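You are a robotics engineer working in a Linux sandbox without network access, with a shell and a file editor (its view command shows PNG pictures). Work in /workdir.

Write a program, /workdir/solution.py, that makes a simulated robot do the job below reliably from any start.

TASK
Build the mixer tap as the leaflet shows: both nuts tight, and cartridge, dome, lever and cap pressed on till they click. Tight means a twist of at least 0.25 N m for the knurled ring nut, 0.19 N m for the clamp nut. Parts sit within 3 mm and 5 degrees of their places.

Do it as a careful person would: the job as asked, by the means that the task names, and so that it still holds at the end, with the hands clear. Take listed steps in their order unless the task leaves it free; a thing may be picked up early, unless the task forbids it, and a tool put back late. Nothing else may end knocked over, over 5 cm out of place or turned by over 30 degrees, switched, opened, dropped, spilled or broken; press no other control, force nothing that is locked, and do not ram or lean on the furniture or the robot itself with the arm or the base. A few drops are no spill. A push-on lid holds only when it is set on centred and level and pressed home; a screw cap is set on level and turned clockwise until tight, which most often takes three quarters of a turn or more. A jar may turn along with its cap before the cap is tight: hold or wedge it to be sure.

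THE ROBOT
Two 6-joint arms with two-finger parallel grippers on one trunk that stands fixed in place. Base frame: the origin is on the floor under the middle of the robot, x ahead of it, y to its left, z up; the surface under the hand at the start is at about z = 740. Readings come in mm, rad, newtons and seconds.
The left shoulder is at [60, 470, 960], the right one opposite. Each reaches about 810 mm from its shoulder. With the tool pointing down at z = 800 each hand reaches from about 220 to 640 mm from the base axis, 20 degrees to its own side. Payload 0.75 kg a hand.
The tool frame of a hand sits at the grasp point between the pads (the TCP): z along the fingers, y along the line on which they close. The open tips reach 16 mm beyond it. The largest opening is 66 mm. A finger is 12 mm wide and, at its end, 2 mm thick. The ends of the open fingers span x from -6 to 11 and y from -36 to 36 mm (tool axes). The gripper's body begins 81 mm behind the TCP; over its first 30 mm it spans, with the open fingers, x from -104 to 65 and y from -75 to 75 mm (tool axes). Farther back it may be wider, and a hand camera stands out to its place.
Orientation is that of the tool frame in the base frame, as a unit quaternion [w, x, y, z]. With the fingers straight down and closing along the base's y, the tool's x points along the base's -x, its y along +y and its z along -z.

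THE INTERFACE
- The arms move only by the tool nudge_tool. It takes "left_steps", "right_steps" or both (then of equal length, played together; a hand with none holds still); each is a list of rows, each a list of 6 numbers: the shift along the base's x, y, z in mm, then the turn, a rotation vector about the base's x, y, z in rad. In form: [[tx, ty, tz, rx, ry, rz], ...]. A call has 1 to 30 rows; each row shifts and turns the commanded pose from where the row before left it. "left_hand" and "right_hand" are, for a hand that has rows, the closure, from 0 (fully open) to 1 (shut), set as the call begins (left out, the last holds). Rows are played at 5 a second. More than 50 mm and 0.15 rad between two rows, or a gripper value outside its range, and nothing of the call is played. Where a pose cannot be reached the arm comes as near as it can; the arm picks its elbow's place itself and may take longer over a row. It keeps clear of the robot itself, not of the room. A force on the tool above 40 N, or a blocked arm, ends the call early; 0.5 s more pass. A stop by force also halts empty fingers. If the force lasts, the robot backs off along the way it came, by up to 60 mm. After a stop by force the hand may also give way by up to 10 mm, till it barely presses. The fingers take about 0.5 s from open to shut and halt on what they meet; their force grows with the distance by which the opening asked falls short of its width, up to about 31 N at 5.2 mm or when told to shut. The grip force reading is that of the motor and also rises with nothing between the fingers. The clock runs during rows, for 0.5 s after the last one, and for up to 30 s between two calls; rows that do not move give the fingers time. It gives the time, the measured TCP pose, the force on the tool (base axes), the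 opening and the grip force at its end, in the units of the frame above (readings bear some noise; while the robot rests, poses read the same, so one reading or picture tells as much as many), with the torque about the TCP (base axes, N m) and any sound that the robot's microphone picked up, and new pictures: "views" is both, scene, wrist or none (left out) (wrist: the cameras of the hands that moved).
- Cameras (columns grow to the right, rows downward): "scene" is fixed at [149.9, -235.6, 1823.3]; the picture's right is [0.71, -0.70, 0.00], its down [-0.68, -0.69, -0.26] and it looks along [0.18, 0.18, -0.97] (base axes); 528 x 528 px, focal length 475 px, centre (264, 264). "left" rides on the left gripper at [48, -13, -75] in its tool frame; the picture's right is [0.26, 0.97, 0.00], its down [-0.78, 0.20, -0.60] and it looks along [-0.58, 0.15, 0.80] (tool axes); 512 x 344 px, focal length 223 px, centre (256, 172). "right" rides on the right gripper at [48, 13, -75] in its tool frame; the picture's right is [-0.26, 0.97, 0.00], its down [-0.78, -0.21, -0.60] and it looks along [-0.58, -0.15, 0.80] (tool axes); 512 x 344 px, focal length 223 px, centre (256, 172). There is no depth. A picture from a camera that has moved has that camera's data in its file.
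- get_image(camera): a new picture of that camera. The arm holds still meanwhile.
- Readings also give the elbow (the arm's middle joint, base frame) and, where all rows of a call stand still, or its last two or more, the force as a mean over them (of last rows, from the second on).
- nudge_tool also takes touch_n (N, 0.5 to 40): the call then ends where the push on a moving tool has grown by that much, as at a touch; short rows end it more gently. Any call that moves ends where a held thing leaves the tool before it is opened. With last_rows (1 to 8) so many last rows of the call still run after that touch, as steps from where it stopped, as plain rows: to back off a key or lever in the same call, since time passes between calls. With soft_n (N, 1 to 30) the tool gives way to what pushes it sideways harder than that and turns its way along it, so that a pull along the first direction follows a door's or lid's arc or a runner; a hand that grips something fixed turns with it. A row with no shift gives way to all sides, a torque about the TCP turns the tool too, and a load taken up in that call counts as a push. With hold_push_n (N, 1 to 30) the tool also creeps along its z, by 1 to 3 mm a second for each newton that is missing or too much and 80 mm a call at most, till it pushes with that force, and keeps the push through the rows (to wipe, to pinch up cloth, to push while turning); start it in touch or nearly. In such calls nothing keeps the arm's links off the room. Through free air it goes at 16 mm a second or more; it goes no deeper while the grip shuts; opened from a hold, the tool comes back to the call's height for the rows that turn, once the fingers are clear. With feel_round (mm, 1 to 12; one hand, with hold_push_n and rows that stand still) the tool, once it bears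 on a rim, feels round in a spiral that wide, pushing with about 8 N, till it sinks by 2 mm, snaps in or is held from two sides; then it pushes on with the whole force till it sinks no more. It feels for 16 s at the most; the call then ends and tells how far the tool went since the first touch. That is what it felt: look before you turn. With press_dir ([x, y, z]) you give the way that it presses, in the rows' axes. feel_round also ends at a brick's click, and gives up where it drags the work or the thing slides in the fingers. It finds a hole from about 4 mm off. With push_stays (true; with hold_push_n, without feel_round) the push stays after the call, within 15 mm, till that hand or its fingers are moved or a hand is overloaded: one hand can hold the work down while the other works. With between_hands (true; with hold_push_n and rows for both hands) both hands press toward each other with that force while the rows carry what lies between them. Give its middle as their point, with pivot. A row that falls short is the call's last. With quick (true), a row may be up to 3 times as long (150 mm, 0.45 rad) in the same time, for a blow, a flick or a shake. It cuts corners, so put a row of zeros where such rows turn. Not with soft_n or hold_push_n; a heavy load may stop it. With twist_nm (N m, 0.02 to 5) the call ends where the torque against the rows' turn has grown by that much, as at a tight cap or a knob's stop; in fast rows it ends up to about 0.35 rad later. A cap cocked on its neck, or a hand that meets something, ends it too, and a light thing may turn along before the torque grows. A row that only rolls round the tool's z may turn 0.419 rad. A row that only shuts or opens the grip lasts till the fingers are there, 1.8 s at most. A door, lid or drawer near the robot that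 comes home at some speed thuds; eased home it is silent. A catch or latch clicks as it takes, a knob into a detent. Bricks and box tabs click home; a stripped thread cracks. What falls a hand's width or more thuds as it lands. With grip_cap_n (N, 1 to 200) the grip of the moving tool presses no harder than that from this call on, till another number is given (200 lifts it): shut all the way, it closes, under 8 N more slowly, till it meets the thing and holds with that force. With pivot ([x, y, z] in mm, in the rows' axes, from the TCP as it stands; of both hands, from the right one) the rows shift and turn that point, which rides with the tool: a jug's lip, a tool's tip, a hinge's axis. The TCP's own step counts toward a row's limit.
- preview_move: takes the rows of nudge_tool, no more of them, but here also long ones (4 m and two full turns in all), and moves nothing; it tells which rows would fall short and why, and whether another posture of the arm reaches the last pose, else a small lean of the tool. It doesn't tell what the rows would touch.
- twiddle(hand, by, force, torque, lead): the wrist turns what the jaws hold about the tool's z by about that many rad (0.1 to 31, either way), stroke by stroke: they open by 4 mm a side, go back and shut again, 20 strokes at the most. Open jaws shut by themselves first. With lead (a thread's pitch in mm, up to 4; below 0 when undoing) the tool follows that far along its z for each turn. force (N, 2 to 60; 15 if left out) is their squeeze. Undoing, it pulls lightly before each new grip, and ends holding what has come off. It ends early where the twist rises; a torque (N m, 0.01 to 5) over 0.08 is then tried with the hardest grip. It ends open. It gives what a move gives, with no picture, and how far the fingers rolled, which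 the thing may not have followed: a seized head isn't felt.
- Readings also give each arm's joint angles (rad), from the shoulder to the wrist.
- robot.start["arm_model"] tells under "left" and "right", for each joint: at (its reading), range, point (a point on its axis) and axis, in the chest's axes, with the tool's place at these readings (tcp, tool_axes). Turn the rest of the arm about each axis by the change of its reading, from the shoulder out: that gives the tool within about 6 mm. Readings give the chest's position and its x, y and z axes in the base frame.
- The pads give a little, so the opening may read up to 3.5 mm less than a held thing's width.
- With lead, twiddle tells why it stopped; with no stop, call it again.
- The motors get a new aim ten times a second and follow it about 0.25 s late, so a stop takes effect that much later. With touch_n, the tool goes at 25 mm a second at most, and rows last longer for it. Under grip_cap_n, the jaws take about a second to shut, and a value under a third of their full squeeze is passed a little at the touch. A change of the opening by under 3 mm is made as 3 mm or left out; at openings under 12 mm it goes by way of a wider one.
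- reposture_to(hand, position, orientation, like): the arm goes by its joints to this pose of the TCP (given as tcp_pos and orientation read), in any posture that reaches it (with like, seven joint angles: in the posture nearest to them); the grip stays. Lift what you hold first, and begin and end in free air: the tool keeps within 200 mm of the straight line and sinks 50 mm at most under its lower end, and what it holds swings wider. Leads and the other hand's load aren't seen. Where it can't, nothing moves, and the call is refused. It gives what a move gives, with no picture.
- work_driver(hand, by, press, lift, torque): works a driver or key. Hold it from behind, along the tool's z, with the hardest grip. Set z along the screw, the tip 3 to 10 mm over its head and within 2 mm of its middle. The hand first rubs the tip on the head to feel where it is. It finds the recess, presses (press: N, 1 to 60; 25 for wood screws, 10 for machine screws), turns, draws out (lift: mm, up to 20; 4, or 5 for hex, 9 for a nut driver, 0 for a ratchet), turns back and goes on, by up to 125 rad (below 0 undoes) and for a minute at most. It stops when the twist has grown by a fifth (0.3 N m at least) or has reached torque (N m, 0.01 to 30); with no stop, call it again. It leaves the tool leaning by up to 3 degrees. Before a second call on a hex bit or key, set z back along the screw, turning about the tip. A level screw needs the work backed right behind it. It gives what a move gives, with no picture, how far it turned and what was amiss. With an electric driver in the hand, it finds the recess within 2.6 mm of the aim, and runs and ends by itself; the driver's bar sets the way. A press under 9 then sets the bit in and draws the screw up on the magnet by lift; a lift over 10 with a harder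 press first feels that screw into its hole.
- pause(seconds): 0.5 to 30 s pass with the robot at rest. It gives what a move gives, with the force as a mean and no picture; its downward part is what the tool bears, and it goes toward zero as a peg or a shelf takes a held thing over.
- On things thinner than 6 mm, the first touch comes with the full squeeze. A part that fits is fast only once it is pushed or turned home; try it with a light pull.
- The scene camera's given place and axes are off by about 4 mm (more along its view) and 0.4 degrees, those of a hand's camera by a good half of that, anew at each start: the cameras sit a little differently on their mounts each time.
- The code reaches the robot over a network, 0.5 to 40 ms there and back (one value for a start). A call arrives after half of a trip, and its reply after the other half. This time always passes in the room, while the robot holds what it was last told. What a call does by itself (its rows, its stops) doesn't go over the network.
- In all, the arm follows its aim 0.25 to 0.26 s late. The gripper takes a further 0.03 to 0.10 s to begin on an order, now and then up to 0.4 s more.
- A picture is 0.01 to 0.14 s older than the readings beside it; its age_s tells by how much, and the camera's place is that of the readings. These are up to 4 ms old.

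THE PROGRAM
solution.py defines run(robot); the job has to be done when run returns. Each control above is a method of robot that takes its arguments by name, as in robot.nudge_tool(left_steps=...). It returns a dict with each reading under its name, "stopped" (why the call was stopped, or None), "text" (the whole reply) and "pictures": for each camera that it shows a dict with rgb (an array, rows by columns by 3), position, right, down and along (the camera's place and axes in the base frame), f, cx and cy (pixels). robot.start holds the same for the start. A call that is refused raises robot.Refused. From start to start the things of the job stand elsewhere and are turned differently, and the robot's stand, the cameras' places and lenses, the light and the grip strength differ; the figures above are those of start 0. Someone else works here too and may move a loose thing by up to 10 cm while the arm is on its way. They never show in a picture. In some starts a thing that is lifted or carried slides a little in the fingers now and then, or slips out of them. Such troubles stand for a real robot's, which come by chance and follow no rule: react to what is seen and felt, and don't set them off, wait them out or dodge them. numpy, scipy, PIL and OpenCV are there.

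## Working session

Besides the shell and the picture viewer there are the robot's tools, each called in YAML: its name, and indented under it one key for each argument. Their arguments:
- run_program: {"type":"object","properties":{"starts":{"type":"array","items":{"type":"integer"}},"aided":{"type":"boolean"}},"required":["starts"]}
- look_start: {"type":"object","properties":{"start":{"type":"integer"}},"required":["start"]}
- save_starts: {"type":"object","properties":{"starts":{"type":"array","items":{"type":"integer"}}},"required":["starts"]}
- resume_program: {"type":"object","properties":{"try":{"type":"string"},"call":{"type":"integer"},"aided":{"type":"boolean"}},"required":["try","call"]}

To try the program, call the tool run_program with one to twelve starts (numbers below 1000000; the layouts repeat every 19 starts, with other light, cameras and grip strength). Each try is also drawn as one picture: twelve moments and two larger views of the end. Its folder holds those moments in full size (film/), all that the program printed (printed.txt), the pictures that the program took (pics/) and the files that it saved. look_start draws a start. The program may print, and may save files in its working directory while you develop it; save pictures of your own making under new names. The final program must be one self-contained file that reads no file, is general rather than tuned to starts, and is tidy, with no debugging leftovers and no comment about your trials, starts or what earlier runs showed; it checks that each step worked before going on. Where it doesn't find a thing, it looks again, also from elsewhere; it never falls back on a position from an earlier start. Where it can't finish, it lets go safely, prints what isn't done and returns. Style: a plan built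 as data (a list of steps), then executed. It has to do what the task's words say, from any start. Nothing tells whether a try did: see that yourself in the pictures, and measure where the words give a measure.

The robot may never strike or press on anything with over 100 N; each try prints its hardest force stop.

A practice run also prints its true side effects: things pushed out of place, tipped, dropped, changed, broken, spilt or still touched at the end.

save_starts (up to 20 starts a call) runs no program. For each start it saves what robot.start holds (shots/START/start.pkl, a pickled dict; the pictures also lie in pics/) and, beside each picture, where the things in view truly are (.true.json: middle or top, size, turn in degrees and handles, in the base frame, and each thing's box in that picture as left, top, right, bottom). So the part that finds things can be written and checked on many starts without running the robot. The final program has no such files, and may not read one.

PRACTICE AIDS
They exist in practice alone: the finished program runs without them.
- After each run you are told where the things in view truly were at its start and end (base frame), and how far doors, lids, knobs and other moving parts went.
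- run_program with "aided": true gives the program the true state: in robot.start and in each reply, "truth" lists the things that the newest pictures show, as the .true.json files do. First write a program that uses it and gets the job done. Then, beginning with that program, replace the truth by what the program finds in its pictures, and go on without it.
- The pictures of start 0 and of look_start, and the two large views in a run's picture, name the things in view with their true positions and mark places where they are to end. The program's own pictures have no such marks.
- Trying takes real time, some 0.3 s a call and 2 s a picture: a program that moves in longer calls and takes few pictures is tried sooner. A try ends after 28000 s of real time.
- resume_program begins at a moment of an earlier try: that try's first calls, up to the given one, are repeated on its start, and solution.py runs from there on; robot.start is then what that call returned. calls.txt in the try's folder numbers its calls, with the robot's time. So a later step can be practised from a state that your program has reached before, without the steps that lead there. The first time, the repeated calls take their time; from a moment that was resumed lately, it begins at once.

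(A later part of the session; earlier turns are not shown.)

```bash
cd /workdir; ls runs | tail -20; wc -l src/*.py; cat dev/lg.py
```

```text
030_start23
030_start24
030_start25
030_start26
030_start27
030_start28
031_start29
031_start31
032_start31
033_start31
033_start32
033_start34
034_start39
034_start40
034_start41
035_start38
035_start40
035_start41
035_start44
035_start49
    94 src/a_base.py
   191 src/b_shapes.py
    66 src/c_models.py
   116 src/d_vision.py
    91 src/e_kin.py
    95 src/f_fit.py
   218 src/g_arm.py
    84 src/h_space.py
   254 src/i_find.py
   121 src/j_grasp.py
   337 src/k_bench.py
   521 src/l_build.py
  2188 total
"""lg.py run [pattern]: short digest of the logs of a run"""
import sys,glob,re
pat=sys.argv[2] if len(sys.argv)>2 else r'TROUBLE|CRASH|Error|searched|sought|!!(?! heard: snap| stopped in row \d+ \(\w+ hand\): the torque)'
for d in sorted(glob.glob('/workdir/runs/%s*'%sys.argv[1].replace('_','_start'))):
    L=open(d+'/log.txt').read().splitlines(); step=''; print('==',d.split('/')[-1],'end',L[-1][:60])
    for l in L:
        if ' STEP ' in l: step=re.search(r'\((\d+)\)',l)[1]
        if re.search(pat,l): print('  (%s)'%step,l[:150])
```

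```bash
cd /workdir; cat src/l_build.py
```

```text
# ---------------------------------------------------------------- building the tap

@dataclass(eq=False)
class Step:
    """One step of the plan. Heights are those of the part's foot over the body's foot (mm)."""
    title: str
    action: object
    part: str = None
    entry: float = 0    # where it first meets the tap
    catch: float = 0    # how far it goes without force
    seat: float = 0     # where it belongs


def assembled(fittings):
    return functools.reduce(lambda tap, step: joined(tap, step.part, step.seat), fittings, SHAPES["body"])


class Fitter(Bench):
    PITCH = 1.5                 # of both nuts' threads (mm)
    ENOUGH, TIGHT = 0.3, 0.45   # the least twist that a nut must be felt to take, and the twist aimed at (N m)
    HOVER = 18                  # how far over the tap a part is brought
    # How choosy to be about a pick, from most to least: slack in its cost, margin to other things, reach to spare.
    DEMANDS = ((11, 4, 8), (50, 4, 8), (50, 1, 1))

    def __init__(self, robot, plan):
        super().__init__(robot)
        self.fittings, self.fitted = [step for step in plan if step.entry], []
        self.finished = assembled(self.fittings)
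        self.turned, self.drag = 0, 0.2

    def seat(self, height):
        return self.body.pose @ Pose(Z * height)

    def fitting(self, name):
        return next(step for step in self.fittings if step.part == name)

    def attach(self, step, thing):
        self.loose.remove(thing)
        self.fittings.remove(step)
        self.fitted.append(step)
        self.body.shape = assembled(self.fitted)

    # ---- getting a part to where it can be taken to the tap

    def look_at_all(self, _):
        self.find_board()
        self.survey([step.part for step in self.fittings])

    def mounts(self, step):
        """For each arm and kind of grasp that suits for putting a part on the tap: the cost, and the best grasp of that kind."""
        options = {}
        for arm, (kind, variants) in itertools.product(self.arms, grasps(step.part).items()):
            for grasp in variants if kind[0] == 0 and abs(kind[1]) <= 35 else ():
                high, low = (self.seat(height) @ grasp.tool for height in (step.entry + self.HOVER, max(step.catch, 50)))
                if arm.spare(high) > 12 and arm.reaches(high) and arm.reaches(low) and clears(self.fixed, low, 66):
                    droop = abs(grasp.tool.R[1, 1]) * abs(SHAPES[step.part].centre[0]) / 3
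                    poor_view = max(0, grasp.lean) / 2 + 10 * max(0, -grasp.tool.R[0, 0]) * (step.part == "lever")
                    cost = abs(grasp.lean) + abs(math.degrees(arm.calibration.angles(high)[5])) / 30 + droop + poor_view
                    if cost < options.get((arm, kind), [np.inf])[0]:
                        options[arm, kind] = cost, grasp
        if not options:
            raise Trouble("the tap is out of reach")
        return options

    def ready(self, thing, relief, mounts, spare):
        """The picks, with their whole cost, by which a part can go straight from where it stands onto the tap."""
        if angle(thing.pose.z, Z) < 3 or angle(thing.pose.z, Z) < 15 and lies_flat(thing):
            for (arm, kind), (extra, _) in mounts.items():
                for cost, _, grasp in self.picks(arm, thing, relief, [kind], spare):
                    yield cost + extra, arm, grasp

    def later(self, thing, margin):
        """The relief around a part as it will be when the tap is complete."""
        return self.relief(thing, margin).plus([Thing("tap", self.finished, self.body.pose)], margin)

    def shift(self, thing, stances_, relief, good, margin, spare):
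        """Sets a part down in one of the stances, at a place that is `good`. Returns False if there is no way to."""
        picks = [pick for arm in self.arms for pick in self.picks(arm, thing, self.relief(thing, margin), grasps(thing.name), spare)]
        for stance in stances_:
            for arm, grasp, rest in self.ways_down(thing, picks, stance, relief, good):
                if self.pick(arm, thing, grasp):
                    self.set_down(arm, rest)
                return True
        return False

    def shift_nearer(self, thing, relief, good):
        """Makes the first of the fewest shifts that bring a part to a `good` place. Returns False if there is no way to."""
        every = [(0, arm, variants[0]) for arm in self.arms for variants in grasps(thing.name).values()]
        tilt, stances_ = angle(thing.pose.z, Z), ["upright"]
        for _ in range(3):
            useful = {(arm, grasp.kind) for stance in stances_
                      for arm, grasp, _ in self.ways_down(thing, every, stance, relief, good, rooms=[6], most=250)}
            stances_ = list(stances(thing.name))[:1 if tilt < 15 else 4 if tilt > 120 else 2 + (thing.name in POINTED)]

            def good(there, useful=useful):
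                return any(any(self.picks(arm, there, relief, [kind], 18)) for arm, kind in useful)

            if any(self.shift(thing, stances_, relief, good, margin, spare) for _, margin, spare in self.DEMANDS[1:]):
                return True
        return False

    def prepare(self, step, around):
        """Shifts a part till it is ready to be fitted, given the relief `around` it. Returns the pick: arm, part, grasp."""
        options = self.mounts(step)
        least = min(cost for cost, _ in options.values())
        for _ in range(8):
            things = [thing for thing in self.loose if thing.name == step.part] or [self.search(step.part)]
            reliefs = {thing: around(thing, 7) for thing in things}
            for slack, margin, spare in self.DEMANDS:
                mounts = {key: option for key, option in options.items() if option[0] < max(least, 17) + slack}
                picks = [(*pick, thing) for thing in things for pick in self.ready(thing, around(thing, margin), mounts, spare)]
                if picks:
                    _, arm, grasp, thing = min(picks, key=lambda pick: pick[0])
                    return arm, thing, grasp
                aims = {thing: lambda there, relief=relief: any(self.ready(there, relief, mounts, 18)) for thing, relief in reliefs.items()}
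                if any(self.shift(thing, ["upright"], reliefs[thing], aims[thing], margin, spare) for thing in things):
                    break
            else:
                if not any(self.shift_nearer(thing, reliefs[thing], aims[thing]) for thing in things):
                    self.lose(things[0], things[0].centre)
                    raise Trouble(f"there is no way to take hold of the {step.part}")
        raise Trouble(f"the {step.part} could not be set ready")

    def stand_up(self, step):
        if any(thing.name == step.part and angle(thing.pose.z, Z) > 10 for thing in self.loose):
            self.prepare(self.fitting(step.part), self.later)

    def make_room(self, step):
        """Moves the parts that the spout would put out of reach."""
        way = Relief(self.board.pose).plus([Thing(step.part, SHAPES[step.part], self.seat(0))], 75)
        for thing in list(self.loose):
            if thing.name != step.part and way.at(thing.centre) > TABLE_Z:
                self.prepare(self.fitting(thing.name), self.later)

    # ---- looking at what is on the tap

    def find_on_tap(self, step, pictures):
        """Seeks a part anywhere along the tap, level or askew. Returns its pose in the body's frame, or None."""
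        shape, options = SHAPES[step.part], []
        tap = Thing("body", assembled(other for other in self.fitted if other.part != step.part), self.body.pose)
        if step.part in POINTED:
            turns = [about(Z, yaw) for yaw in sorted(np.arange(-180, 180, 2.5), key=abs)]
        else:
            turns = [np.eye(3)] + [about(about(Z, yaw) @ X, tilt) for yaw in range(0, 360, 30) for tilt in (14, 28)]
        heights = np.arange(step.seat, max(step.entry + 9, step.seat + 1), 2.5)
        poses = [self.seat(height) @ Pose(R[:, 2] * [7, 7, 0], R) for height in heights for R in turns]
        for k in [0, *np.argsort(-sharpness(shape, poses, pictures, 2.0))[:5]]:
            thing, level = Thing(step.part, shape, poses[k]), not k or step.part in POINTED
            share = fit(thing, pictures, (1, 1, 1, 1, 1, 5) if level else (2, 2, 2, 4, 4, 4), (5, 4, 3, 2), [tap])
            options.append((share + 0.05 * (not k), thing))
        share, thing = max(options, key=lambda option: option[0])
        NOTE("on tap?", step.part, share, self.body.pose.inv(thing.pose.p), angle(thing.pose.z, Z), bearing((self.body.pose.inv @ thing.pose).R[:, 0]), pic=(pictures[0], [thing, tap]))
        return self.body.pose.inv @ thing.pose if share > (0.5 if step.part in COLOURS else 0.4) else None

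    def fell_on(self, step):
        """Whether a part that left the fingers over the tap has slid to its place. If it hangs higher, it counts as loose."""
        place = self.last_seen.get(step.part)
        if place is None or norm((place - self.body.pose.p)[:2]) > 60:
            return False
        pose = self.find_on_tap(step, self.find_body())
        if pose is None:
            return False
        del self.last_seen[step.part]
        self.loose.append(Thing(step.part, SHAPES[step.part], self.body.pose @ pose))
        if step.action is not Fitter.drop_on and (pose.p[2] > step.catch + 3.5 or angle(pose.z, Z) > 8):
            return False
        self.attach(step, self.loose[-1])
        return True

    # ---- putting a part on

    def bring(self, step):
        """Fetches a part and holds it over the tap. Returns the arm, and the tool's pose for each height of the part."""
        for _ in range(4):
            arm, thing, grasp = self.prepare(step, self.relief)
            if self.pick(arm, thing, grasp):
                break
        else:
            raise Trouble(f"the {step.part} could not be picked up")
        load = arm.load
        spin = self.mounts(step)[arm, grasp.kind][1].tool @ grasp.tool.inv

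        def at(height):
            return self.seat(height) @ spin @ load.pose.inv

        for again in (False, True):
            self.travel(arm, arm.drawn_in(at(step.entry + self.HOVER), 3))
            picture = arm.look()
            self.see_load(arm, picture)
            if self.see_body([picture]) or again:
                break
            self.find_body()
        if not arm.reaches(at(step.entry + 7), 1):
            raise Trouble(f"the {step.part} sits askew in the fingers")
        arm.move(at(step.entry + 7), 5)
        arm.settle(at(step.entry + 7), 0.7, load.pose.p, height=0.25)
        NOTE("over", arm.hand, grasp.kind, slant(arm.pose), where(self, arm))
        return arm, at

    def height(self, arm):
        """Of the foot of the part in the hand."""
        if not self.holds(arm):
            raise Trouble(f"the {arm.load.thing.name} has slipped out of the {arm.hand} hand")
        return self.body.pose.inv(arm.pose(arm.load.pose.p))[2]

    @staticmethod
    def bear_down(arm, goal, force, tip):
        command = arm.bearing_on(goal, -Z * force, tip)
        arm.send(list(np.linspace(arm.command, command, 4)[1:]) + [command] * 2)

    def lead_down(self, arm, at, goal):
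        """Lowers the part in the hand onto the tap; where it catches, bears on it and feels round. Returns the height reached."""
        tip = arm.load.pose.p
        while self.height(arm) > goal + 2.5 and not self.clicked:
            before = self.height(arm)
            arm.follow(arm.line(at(max(goal - 2, before - 11)), 3), free=False)
            NOTE("lower", where(self, arm), arm.force)
            for force, first, last in ((9, 1, 3), (12, 2, 4), (15, 3, 6), (20, 1, 4)):
                if self.height(arm) < max(goal + 2.5, before - 4) or self.clicked:
                    break
                self.bear_down(arm, at(self.height(arm)), force, tip)
                if self.height(arm) > max(goal + 2.5, before - 4) and not self.clicked:
                    arm.wiggle(first, last, tip)
                NOTE("wiggle", force, where(self, arm), arm.force)
            if self.height(arm) > max(goal + 2.5, before - 4):
                break
        return self.height(arm)

    def leave_on(self, arm, step):
        """Lets go of a part on the tap and lifts the hand clear of it."""
        thing, rise = arm.load.thing, step.entry + self.HOVER - self.height(arm)
        self.let_go(arm, arm.drawn_in(arm.pose.shifted(Z * rise), 3))
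        return thing

    def drop_on(self, step):
        """The soft seal is held by its wall, hooked over the tube and let fall; the next ring takes it along if it hangs."""
        arm, at = self.bring(step)
        thing, clear = arm.load.thing, at(step.entry + self.HOVER)
        outward = unit((at(0).p - self.body.pose.p) @ np.outer(at(0).R[:, 1], at(0).R[:, 1]))

        def hooked(height):
            return at(height).turned(about(np.cross(outward, Z), 10), at(height)(Z * TIP)).shifted(outward * 1.2)

        arm.move(hooked(step.entry + 13), 4)
        arm.settle(hooked(step.entry + 13), 0.7, arm.load.pose.p, height=0.25)
        arm.follow(arm.line(hooked(step.catch), 2.5), free=False)
        NOTE("hooked", where(self, arm), arm.force)
        arm.load = None
        self.lose(thing, self.body.pose.p)
        arm.follow(arm.line(hooked(step.catch).shifted(outward * 3), 2), free=False, closure=1 - 11 / 66)
        arm.send([arm.command] * 2)
        arm.follow(arm.line(clear.shifted(outward * 3), 5))
        arm.open(66)
        if not self.fell_on(step):
            raise Trouble("the seal has fallen off the tap")

    def slip_on(self, step):
        """Leads a part down as far as the hand can follow, and lets it slide the rest."""
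        arm, at = self.bring(step)
        relief = self.fixed.plus([self.body])
        goal = next(height for height in np.arange(step.catch, step.entry + 9)
                    if clears(relief, at(height).shifted(Z * 1.5), arm.load.grasp.pinch.opening))
        if self.lead_down(arm, at, goal) > goal + 3:
            raise Trouble(f"the {step.part} does not go on")
        self.attach(step, self.leave_on(arm, step))

    def point(self, step):
        """Swivels the spout or the lever, by its far end, till it points to the front."""
        for _ in range(4):
            pose = self.find_on_tap(step, self.find_body())
            if pose is None:
                raise Trouble(f"the {step.part} is not seen on the tap")
            yaw = bearing(pose.R[:, 0])
            if abs(yaw) < 1.5:
                return
            tools = [self.seat(step.seat) @ Pose(R=about(Z, k)) @ HANDLES[step.part] for k in steps(yaw, 0, 2)]
            arm = self.nearest(tools[0].p)
            if not all(arm.reaches(tool, 3) for tool in tools):
                raise Trouble(f"the {step.part} points out of reach")
            self.travel(arm, arm.drawn_in(backed(tools[0], 42)))
            self.approach(arm, tools[0])
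            arm.shut()
            arm.follow([arm.calibration.angles(tool) for tool in tools], free=False)
            arm.settle(tools[-1], 1.0, Z * 8, 3, height=0.1)
            NOTE("pointed", arm.opening, arm.pose.p - tools[-1].p, arm.force)
            self.back_off(arm)
        raise Trouble(f"the {step.part} does not stay pointing to the front")

    @staticmethod
    def back_off(arm):
        arm.relax()
        arm.open(66)
        arm.move(arm.drawn_in(arm.pose.shifted(Z * 50), 3), 8)

    # ---- the parts that click

    @property
    def clicked(self):
        return any(arm.clicked for arm in self.arms)

    def press_on(self, step):
        """Leads a part on and presses it, through the grip, till it clicks."""
        arm, at = self.bring(step)
        if self.lead_down(arm, at, step.catch) > step.catch + 4 and not self.clicked:
            raise Trouble(f"the {step.part} does not go on")
        for force in range(8, 33, 6):
            if not self.clicked:
                self.bear_down(arm, at(max(self.height(arm) - 1, step.seat)), force, arm.load.pose.p)
                NOTE("press", force, where(self, arm), arm.force)
        self.attach(step, self.leave_on(arm, step))

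    def press_home(self, step):
        """If a part has not clicked yet, presses on its top with the finger tips."""
        if self.clicked:
            return
        if step.part in POINTED:
            self.point(step)
        else:
            self.find_body()
        top, arm = TOPS[step.part], self.nearest(self.body.pose.p)
        tools = (Pose(self.seat(step.seat).p) @ top.tool(arm.azimuth(self.body.pose.p), lean) for lean in range(0, 60, 5))
        tool = next(tool for tool in tools if arm.reaches(tool.shifted(Z * 30), 10))
        self.travel(arm, tool.shifted(Z * 30))
        arm.open(top.width)
        self.approach(arm, tool.shifted(Z * (step.catch - step.seat + 3)))
        for force in range(9, 34, 6):
            if not self.clicked:
                self.bear_down(arm, tool, force, Z * TIP)
                NOTE("top press", force, arm.pose.p - tool.p, arm.force)
        arm.relax()
        arm.move(tool.shifted(Z * 30), 8)
        arm.open(66)
        if not self.clicked:
            raise Trouble(f"the {step.part} does not click")

    # ---- the nuts

    def start_nut(self, step):
        """Sets a nut on its thread and, bearing on it, gives it a first turn."""
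        arm, at = self.bring(step)
        if self.lead_down(arm, at, step.catch) > step.catch + 8:
            raise Trouble(f"the {step.part} does not go on")
        turns = self.turns(arm, at(step.catch - 3), range(0, -181, -6))
        if turns:
            arm.follow([arm.calibration.angles(pose) for pose in turns], free=False, twist_nm=0.35)
        NOTE("started", len(turns) * 6, where(self, arm), arm.force)
        if self.height(arm) > step.catch + 3.5:
            raise Trouble(f"the {step.part} does not reach its thread")
        self.attach(step, self.leave_on(arm, step))
        self.turned = len(turns) * 6

    def turns(self, arm, tool, degrees):
        """A tool's pose turned about the tap by each of the angles, for as long as the arm can follow."""
        poses = []
        for pose in (tool.turned(about(Z, k), self.body.pose.p) for k in degrees):
            jump = poses and abs(arm.calibration.angles(pose) - arm.calibration.angles(poses[-1])).max() > 1
            if jump or not (arm.reaches(pose, 10) and clears(self.fixed, pose, 66)):
                break
            poses.append(pose)
        return poses

    def stroke(self, step, arm):
        """The tool's poses, 6 degrees apart, for a long clockwise stroke on a nut."""
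        height, options = max(step.seat, step.catch - self.turned / 360 * self.PITCH), []
        for lean in range(0, 36, 5):
            tool = Pose(self.seat(height + 1.5).p) @ PINCHES[step.part][0].tool(arm.azimuth(self.body.pose.p), lean)
            poses = self.turns(arm, tool, range(0, 145, 6))[::-1] + self.turns(arm, tool, range(0, -145, -6))[1:]
            options.append((min(len(poses), 19) - lean / 10, poses))
        poses = max(options, key=lambda option: option[0])[1]
        if len(poses) < 5:
            raise Trouble("the tap is out of reach")
        return poses

    def tighten(self, step):
        """Turns a nut stroke by stroke till it is tight."""
        self.find_body()
        arm, expected = self.nearest(self.body.pose.p), (step.catch - step.seat) / self.PITCH * 360
        poses = self.stroke(step, arm)
        self.travel(arm, arm.drawn_in(poses[len(poses) // 2].shifted(Z * 50)))
        self.see_body([arm.look()])
        poses = self.stroke(step, arm)
        self.approach(arm, poses[len(poses) // 2])
        while self.turned < 2 * expected:
            poses = self.stroke(step, arm)
            now = min(range(len(poses)), key=lambda k: poses[k].gap(arm.pose)[1])
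            arm.go([arm.calibration.angles(pose) for pose in poses[now::-2] + poses[:1]])
            arm.settle(poses[0], 0.9, Z * 12, 4)
            arm.shut()
            if abs(arm.opening - PINCHES[step.part][0].width) > 3.5:
                raise Trouble(f"the fingers closed to {arm.opening:.0f} mm on the {step.part}")
            if self.turn_nut(arm, [arm.calibration.angles(pose) for pose in poses]):
                self.back_off(arm)
                if self.turned < 0.55 * expected:
                    raise Trouble(f"the {step.part} jams on its thread")
                return
            arm.relax()
            arm.open(66)
            self.see_body([arm.look()])
        raise Trouble(f"the {step.part} does not get tight")

    def twist(self, arm):
        """The twist on a nut, from the torque reading and from how far the springy wrist lags."""
        lag = (arm.command - arm.q - arm.play.lead(arm.q, 1))[5]
        return (arm.torque[2] - self.drag + lag * Play.STIFFNESS[5] / 1000 / -arm.pose.z[2]) / 2

    def turn_nut(self, arm, path):
        """Turns the nut in the fingers along a path; from where it resists, in small steps. Returns whether it is tight."""
        k, last, twists = 0, len(path) - 1, [0]
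        while k < last and max(twists) < self.ENOUGH:
            if arm.follow(path[k + 1:], free=False, twist_nm=0.25):
                k, twists = max(k, min(range(last + 1), key=lambda k: abs(path[k][5] - arm.q[5]))), [0]
                while k < last and len(twists) < 4 and max(twists) < self.TIGHT:
                    k += 1
                    arm.follow(list(np.linspace(path[k - 1], path[k], 3)[1:]) + [path[k]], free=False)
                    twists.append(self.twist(arm))
                    NOTE("careful", self.turned + k * 6, "twist", twists[-1], arm.torque[2], arm.force)
            else:
                k, self.drag = last, np.clip(arm.torque[2], 0.1, 0.3)
                NOTE("turn", self.turned + k * 6, "slant", slant(arm.pose), "twist", self.twist(arm), arm.torque[2], arm.force)
        self.turned += 6 * k
        return max(twists) >= self.ENOUGH

    # ---- the run of a step, mishaps, and the end

    def do(self, step, again):
        if again:
            self.recover()
        if step.entry:
            if not again:
                self.turned = 0
                for arm in self.arms:
                    arm.clicked = False
            if self.fell_on(step):
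                return
        step.action(self, step)

    def recover(self):
        """Frees the hands: puts down what they hold, and draws them back."""
        for arm in self.arms:
            arm.relax()
            if arm.load and self.holds(arm):
                self.put_aside(arm)
                continue
            if arm.load:
                self.lose(arm.load.thing, arm.pose.p)
                arm.load = None
            arm.open(min(66, arm.opening + 12))
            if arm.pose.p[2] < 950:
                arm.follow(arm.line(arm.drawn_in(arm.pose.shifted(Z * 45), 3), 8))
            arm.open(66)

    def put_aside(self, arm):
        thing = arm.load.thing
        thing.pose = arm.pose @ arm.load.pose
        for stance in stances(thing.name):
            for *_, rest in self.ways_down(thing, [(0, arm, arm.load.grasp)], stance, self.relief(thing, 7), lambda there: True):
                return self.set_down(arm, rest)
        raise Trouble(f"there is no room for the {thing.name}")

    def stand_back(self, _):
        for arm in self.arms:
            self.park(arm)


# ---------------------------------------------------------------- the plan

PLAN = [
    Step("find the parts", Fitter.look_at_all),
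    Step("stand the cartridge up, so that it cannot roll", Fitter.stand_up, "cartridge"),
    Step("fit the base seal", Fitter.drop_on, "base seal", entry=128, catch=122, seat=14),
    Step("fit the base ring", Fitter.slip_on, "base ring", entry=128, catch=19, seat=19),
    Step("fit the lower slide ring", Fitter.slip_on, "slide ring", entry=128, catch=31, seat=31),
    Step("make room for the spout", Fitter.make_room, "spout"),
    Step("fit the spout", Fitter.slip_on, "spout", entry=128, catch=38, seat=38),
    Step("fit the upper slide ring", Fitter.slip_on, "slide ring", entry=128, catch=94, seat=94),
    Step("start the ring nut", Fitter.start_nut, "ring nut", entry=128, catch=105.5, seat=101),
    Step("point the spout to the front", Fitter.point, "spout", seat=38),
    Step("tighten the ring nut", Fitter.tighten, "ring nut", catch=105.5, seat=101),
    Step("set the cartridge in", Fitter.press_on, "cartridge", entry=128, catch=107.5, seat=97.3),
    Step("click the cartridge home", Fitter.press_home, "cartridge", catch=107.5, seat=97.3),
    Step("start the clamp nut", Fitter.start_nut, "clamp nut", entry=166, catch=120.5, seat=116),
    Step("tighten the clamp nut", Fitter.tighten, "clamp nut", catch=120.5, seat=116),
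    Step("fit the limiter ring", Fitter.slip_on, "limiter ring", entry=166, catch=137, seat=137),
    Step("set the dome on", Fitter.press_on, "dome", entry=166, catch=115, seat=114),
    Step("click the dome home", Fitter.press_home, "dome", catch=115, seat=114),
    Step("set the lever on", Fitter.press_on, "lever", entry=166, catch=153.3, seat=152),
    Step("click the lever home", Fitter.press_home, "lever", catch=153.3, seat=152),
    Step("set the cap on", Fitter.press_on, "cap", entry=179, catch=175, seat=174),
    Step("click the cap home", Fitter.press_home, "cap", catch=175, seat=174),
    Step("take the hands away", Fitter.stand_back),
]
GIVE_UP = Step("free the hands", Fitter.stand_back)
ATTEMPTS = 4


def attempt(fitter, step, first=0):
    """Tries a step a few times. Returns whether it worked."""
    for count in range(first, ATTEMPTS):
        try:
            fitter.do(step, again=count > 0)
            return True
        except Trouble as trouble:
            print(f"{step.title}: {trouble}")
            NOTE("TROUBLE", trouble)
    return False


def carry_out(fitter, plan):
    for number, step in enumerate(plan):
        NOTE("STEP", step.title, mark=(fitter, PLAN.index(step)))
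        if not attempt(fitter, step):
            attempt(fitter, GIVE_UP, first=1)
            print("not done:", "; ".join(step.title for step in plan[number:]))
            return
    print("the tap is built")


def run(robot):
    carry_out(Fitter(robot, PLAN), PLAN)
```

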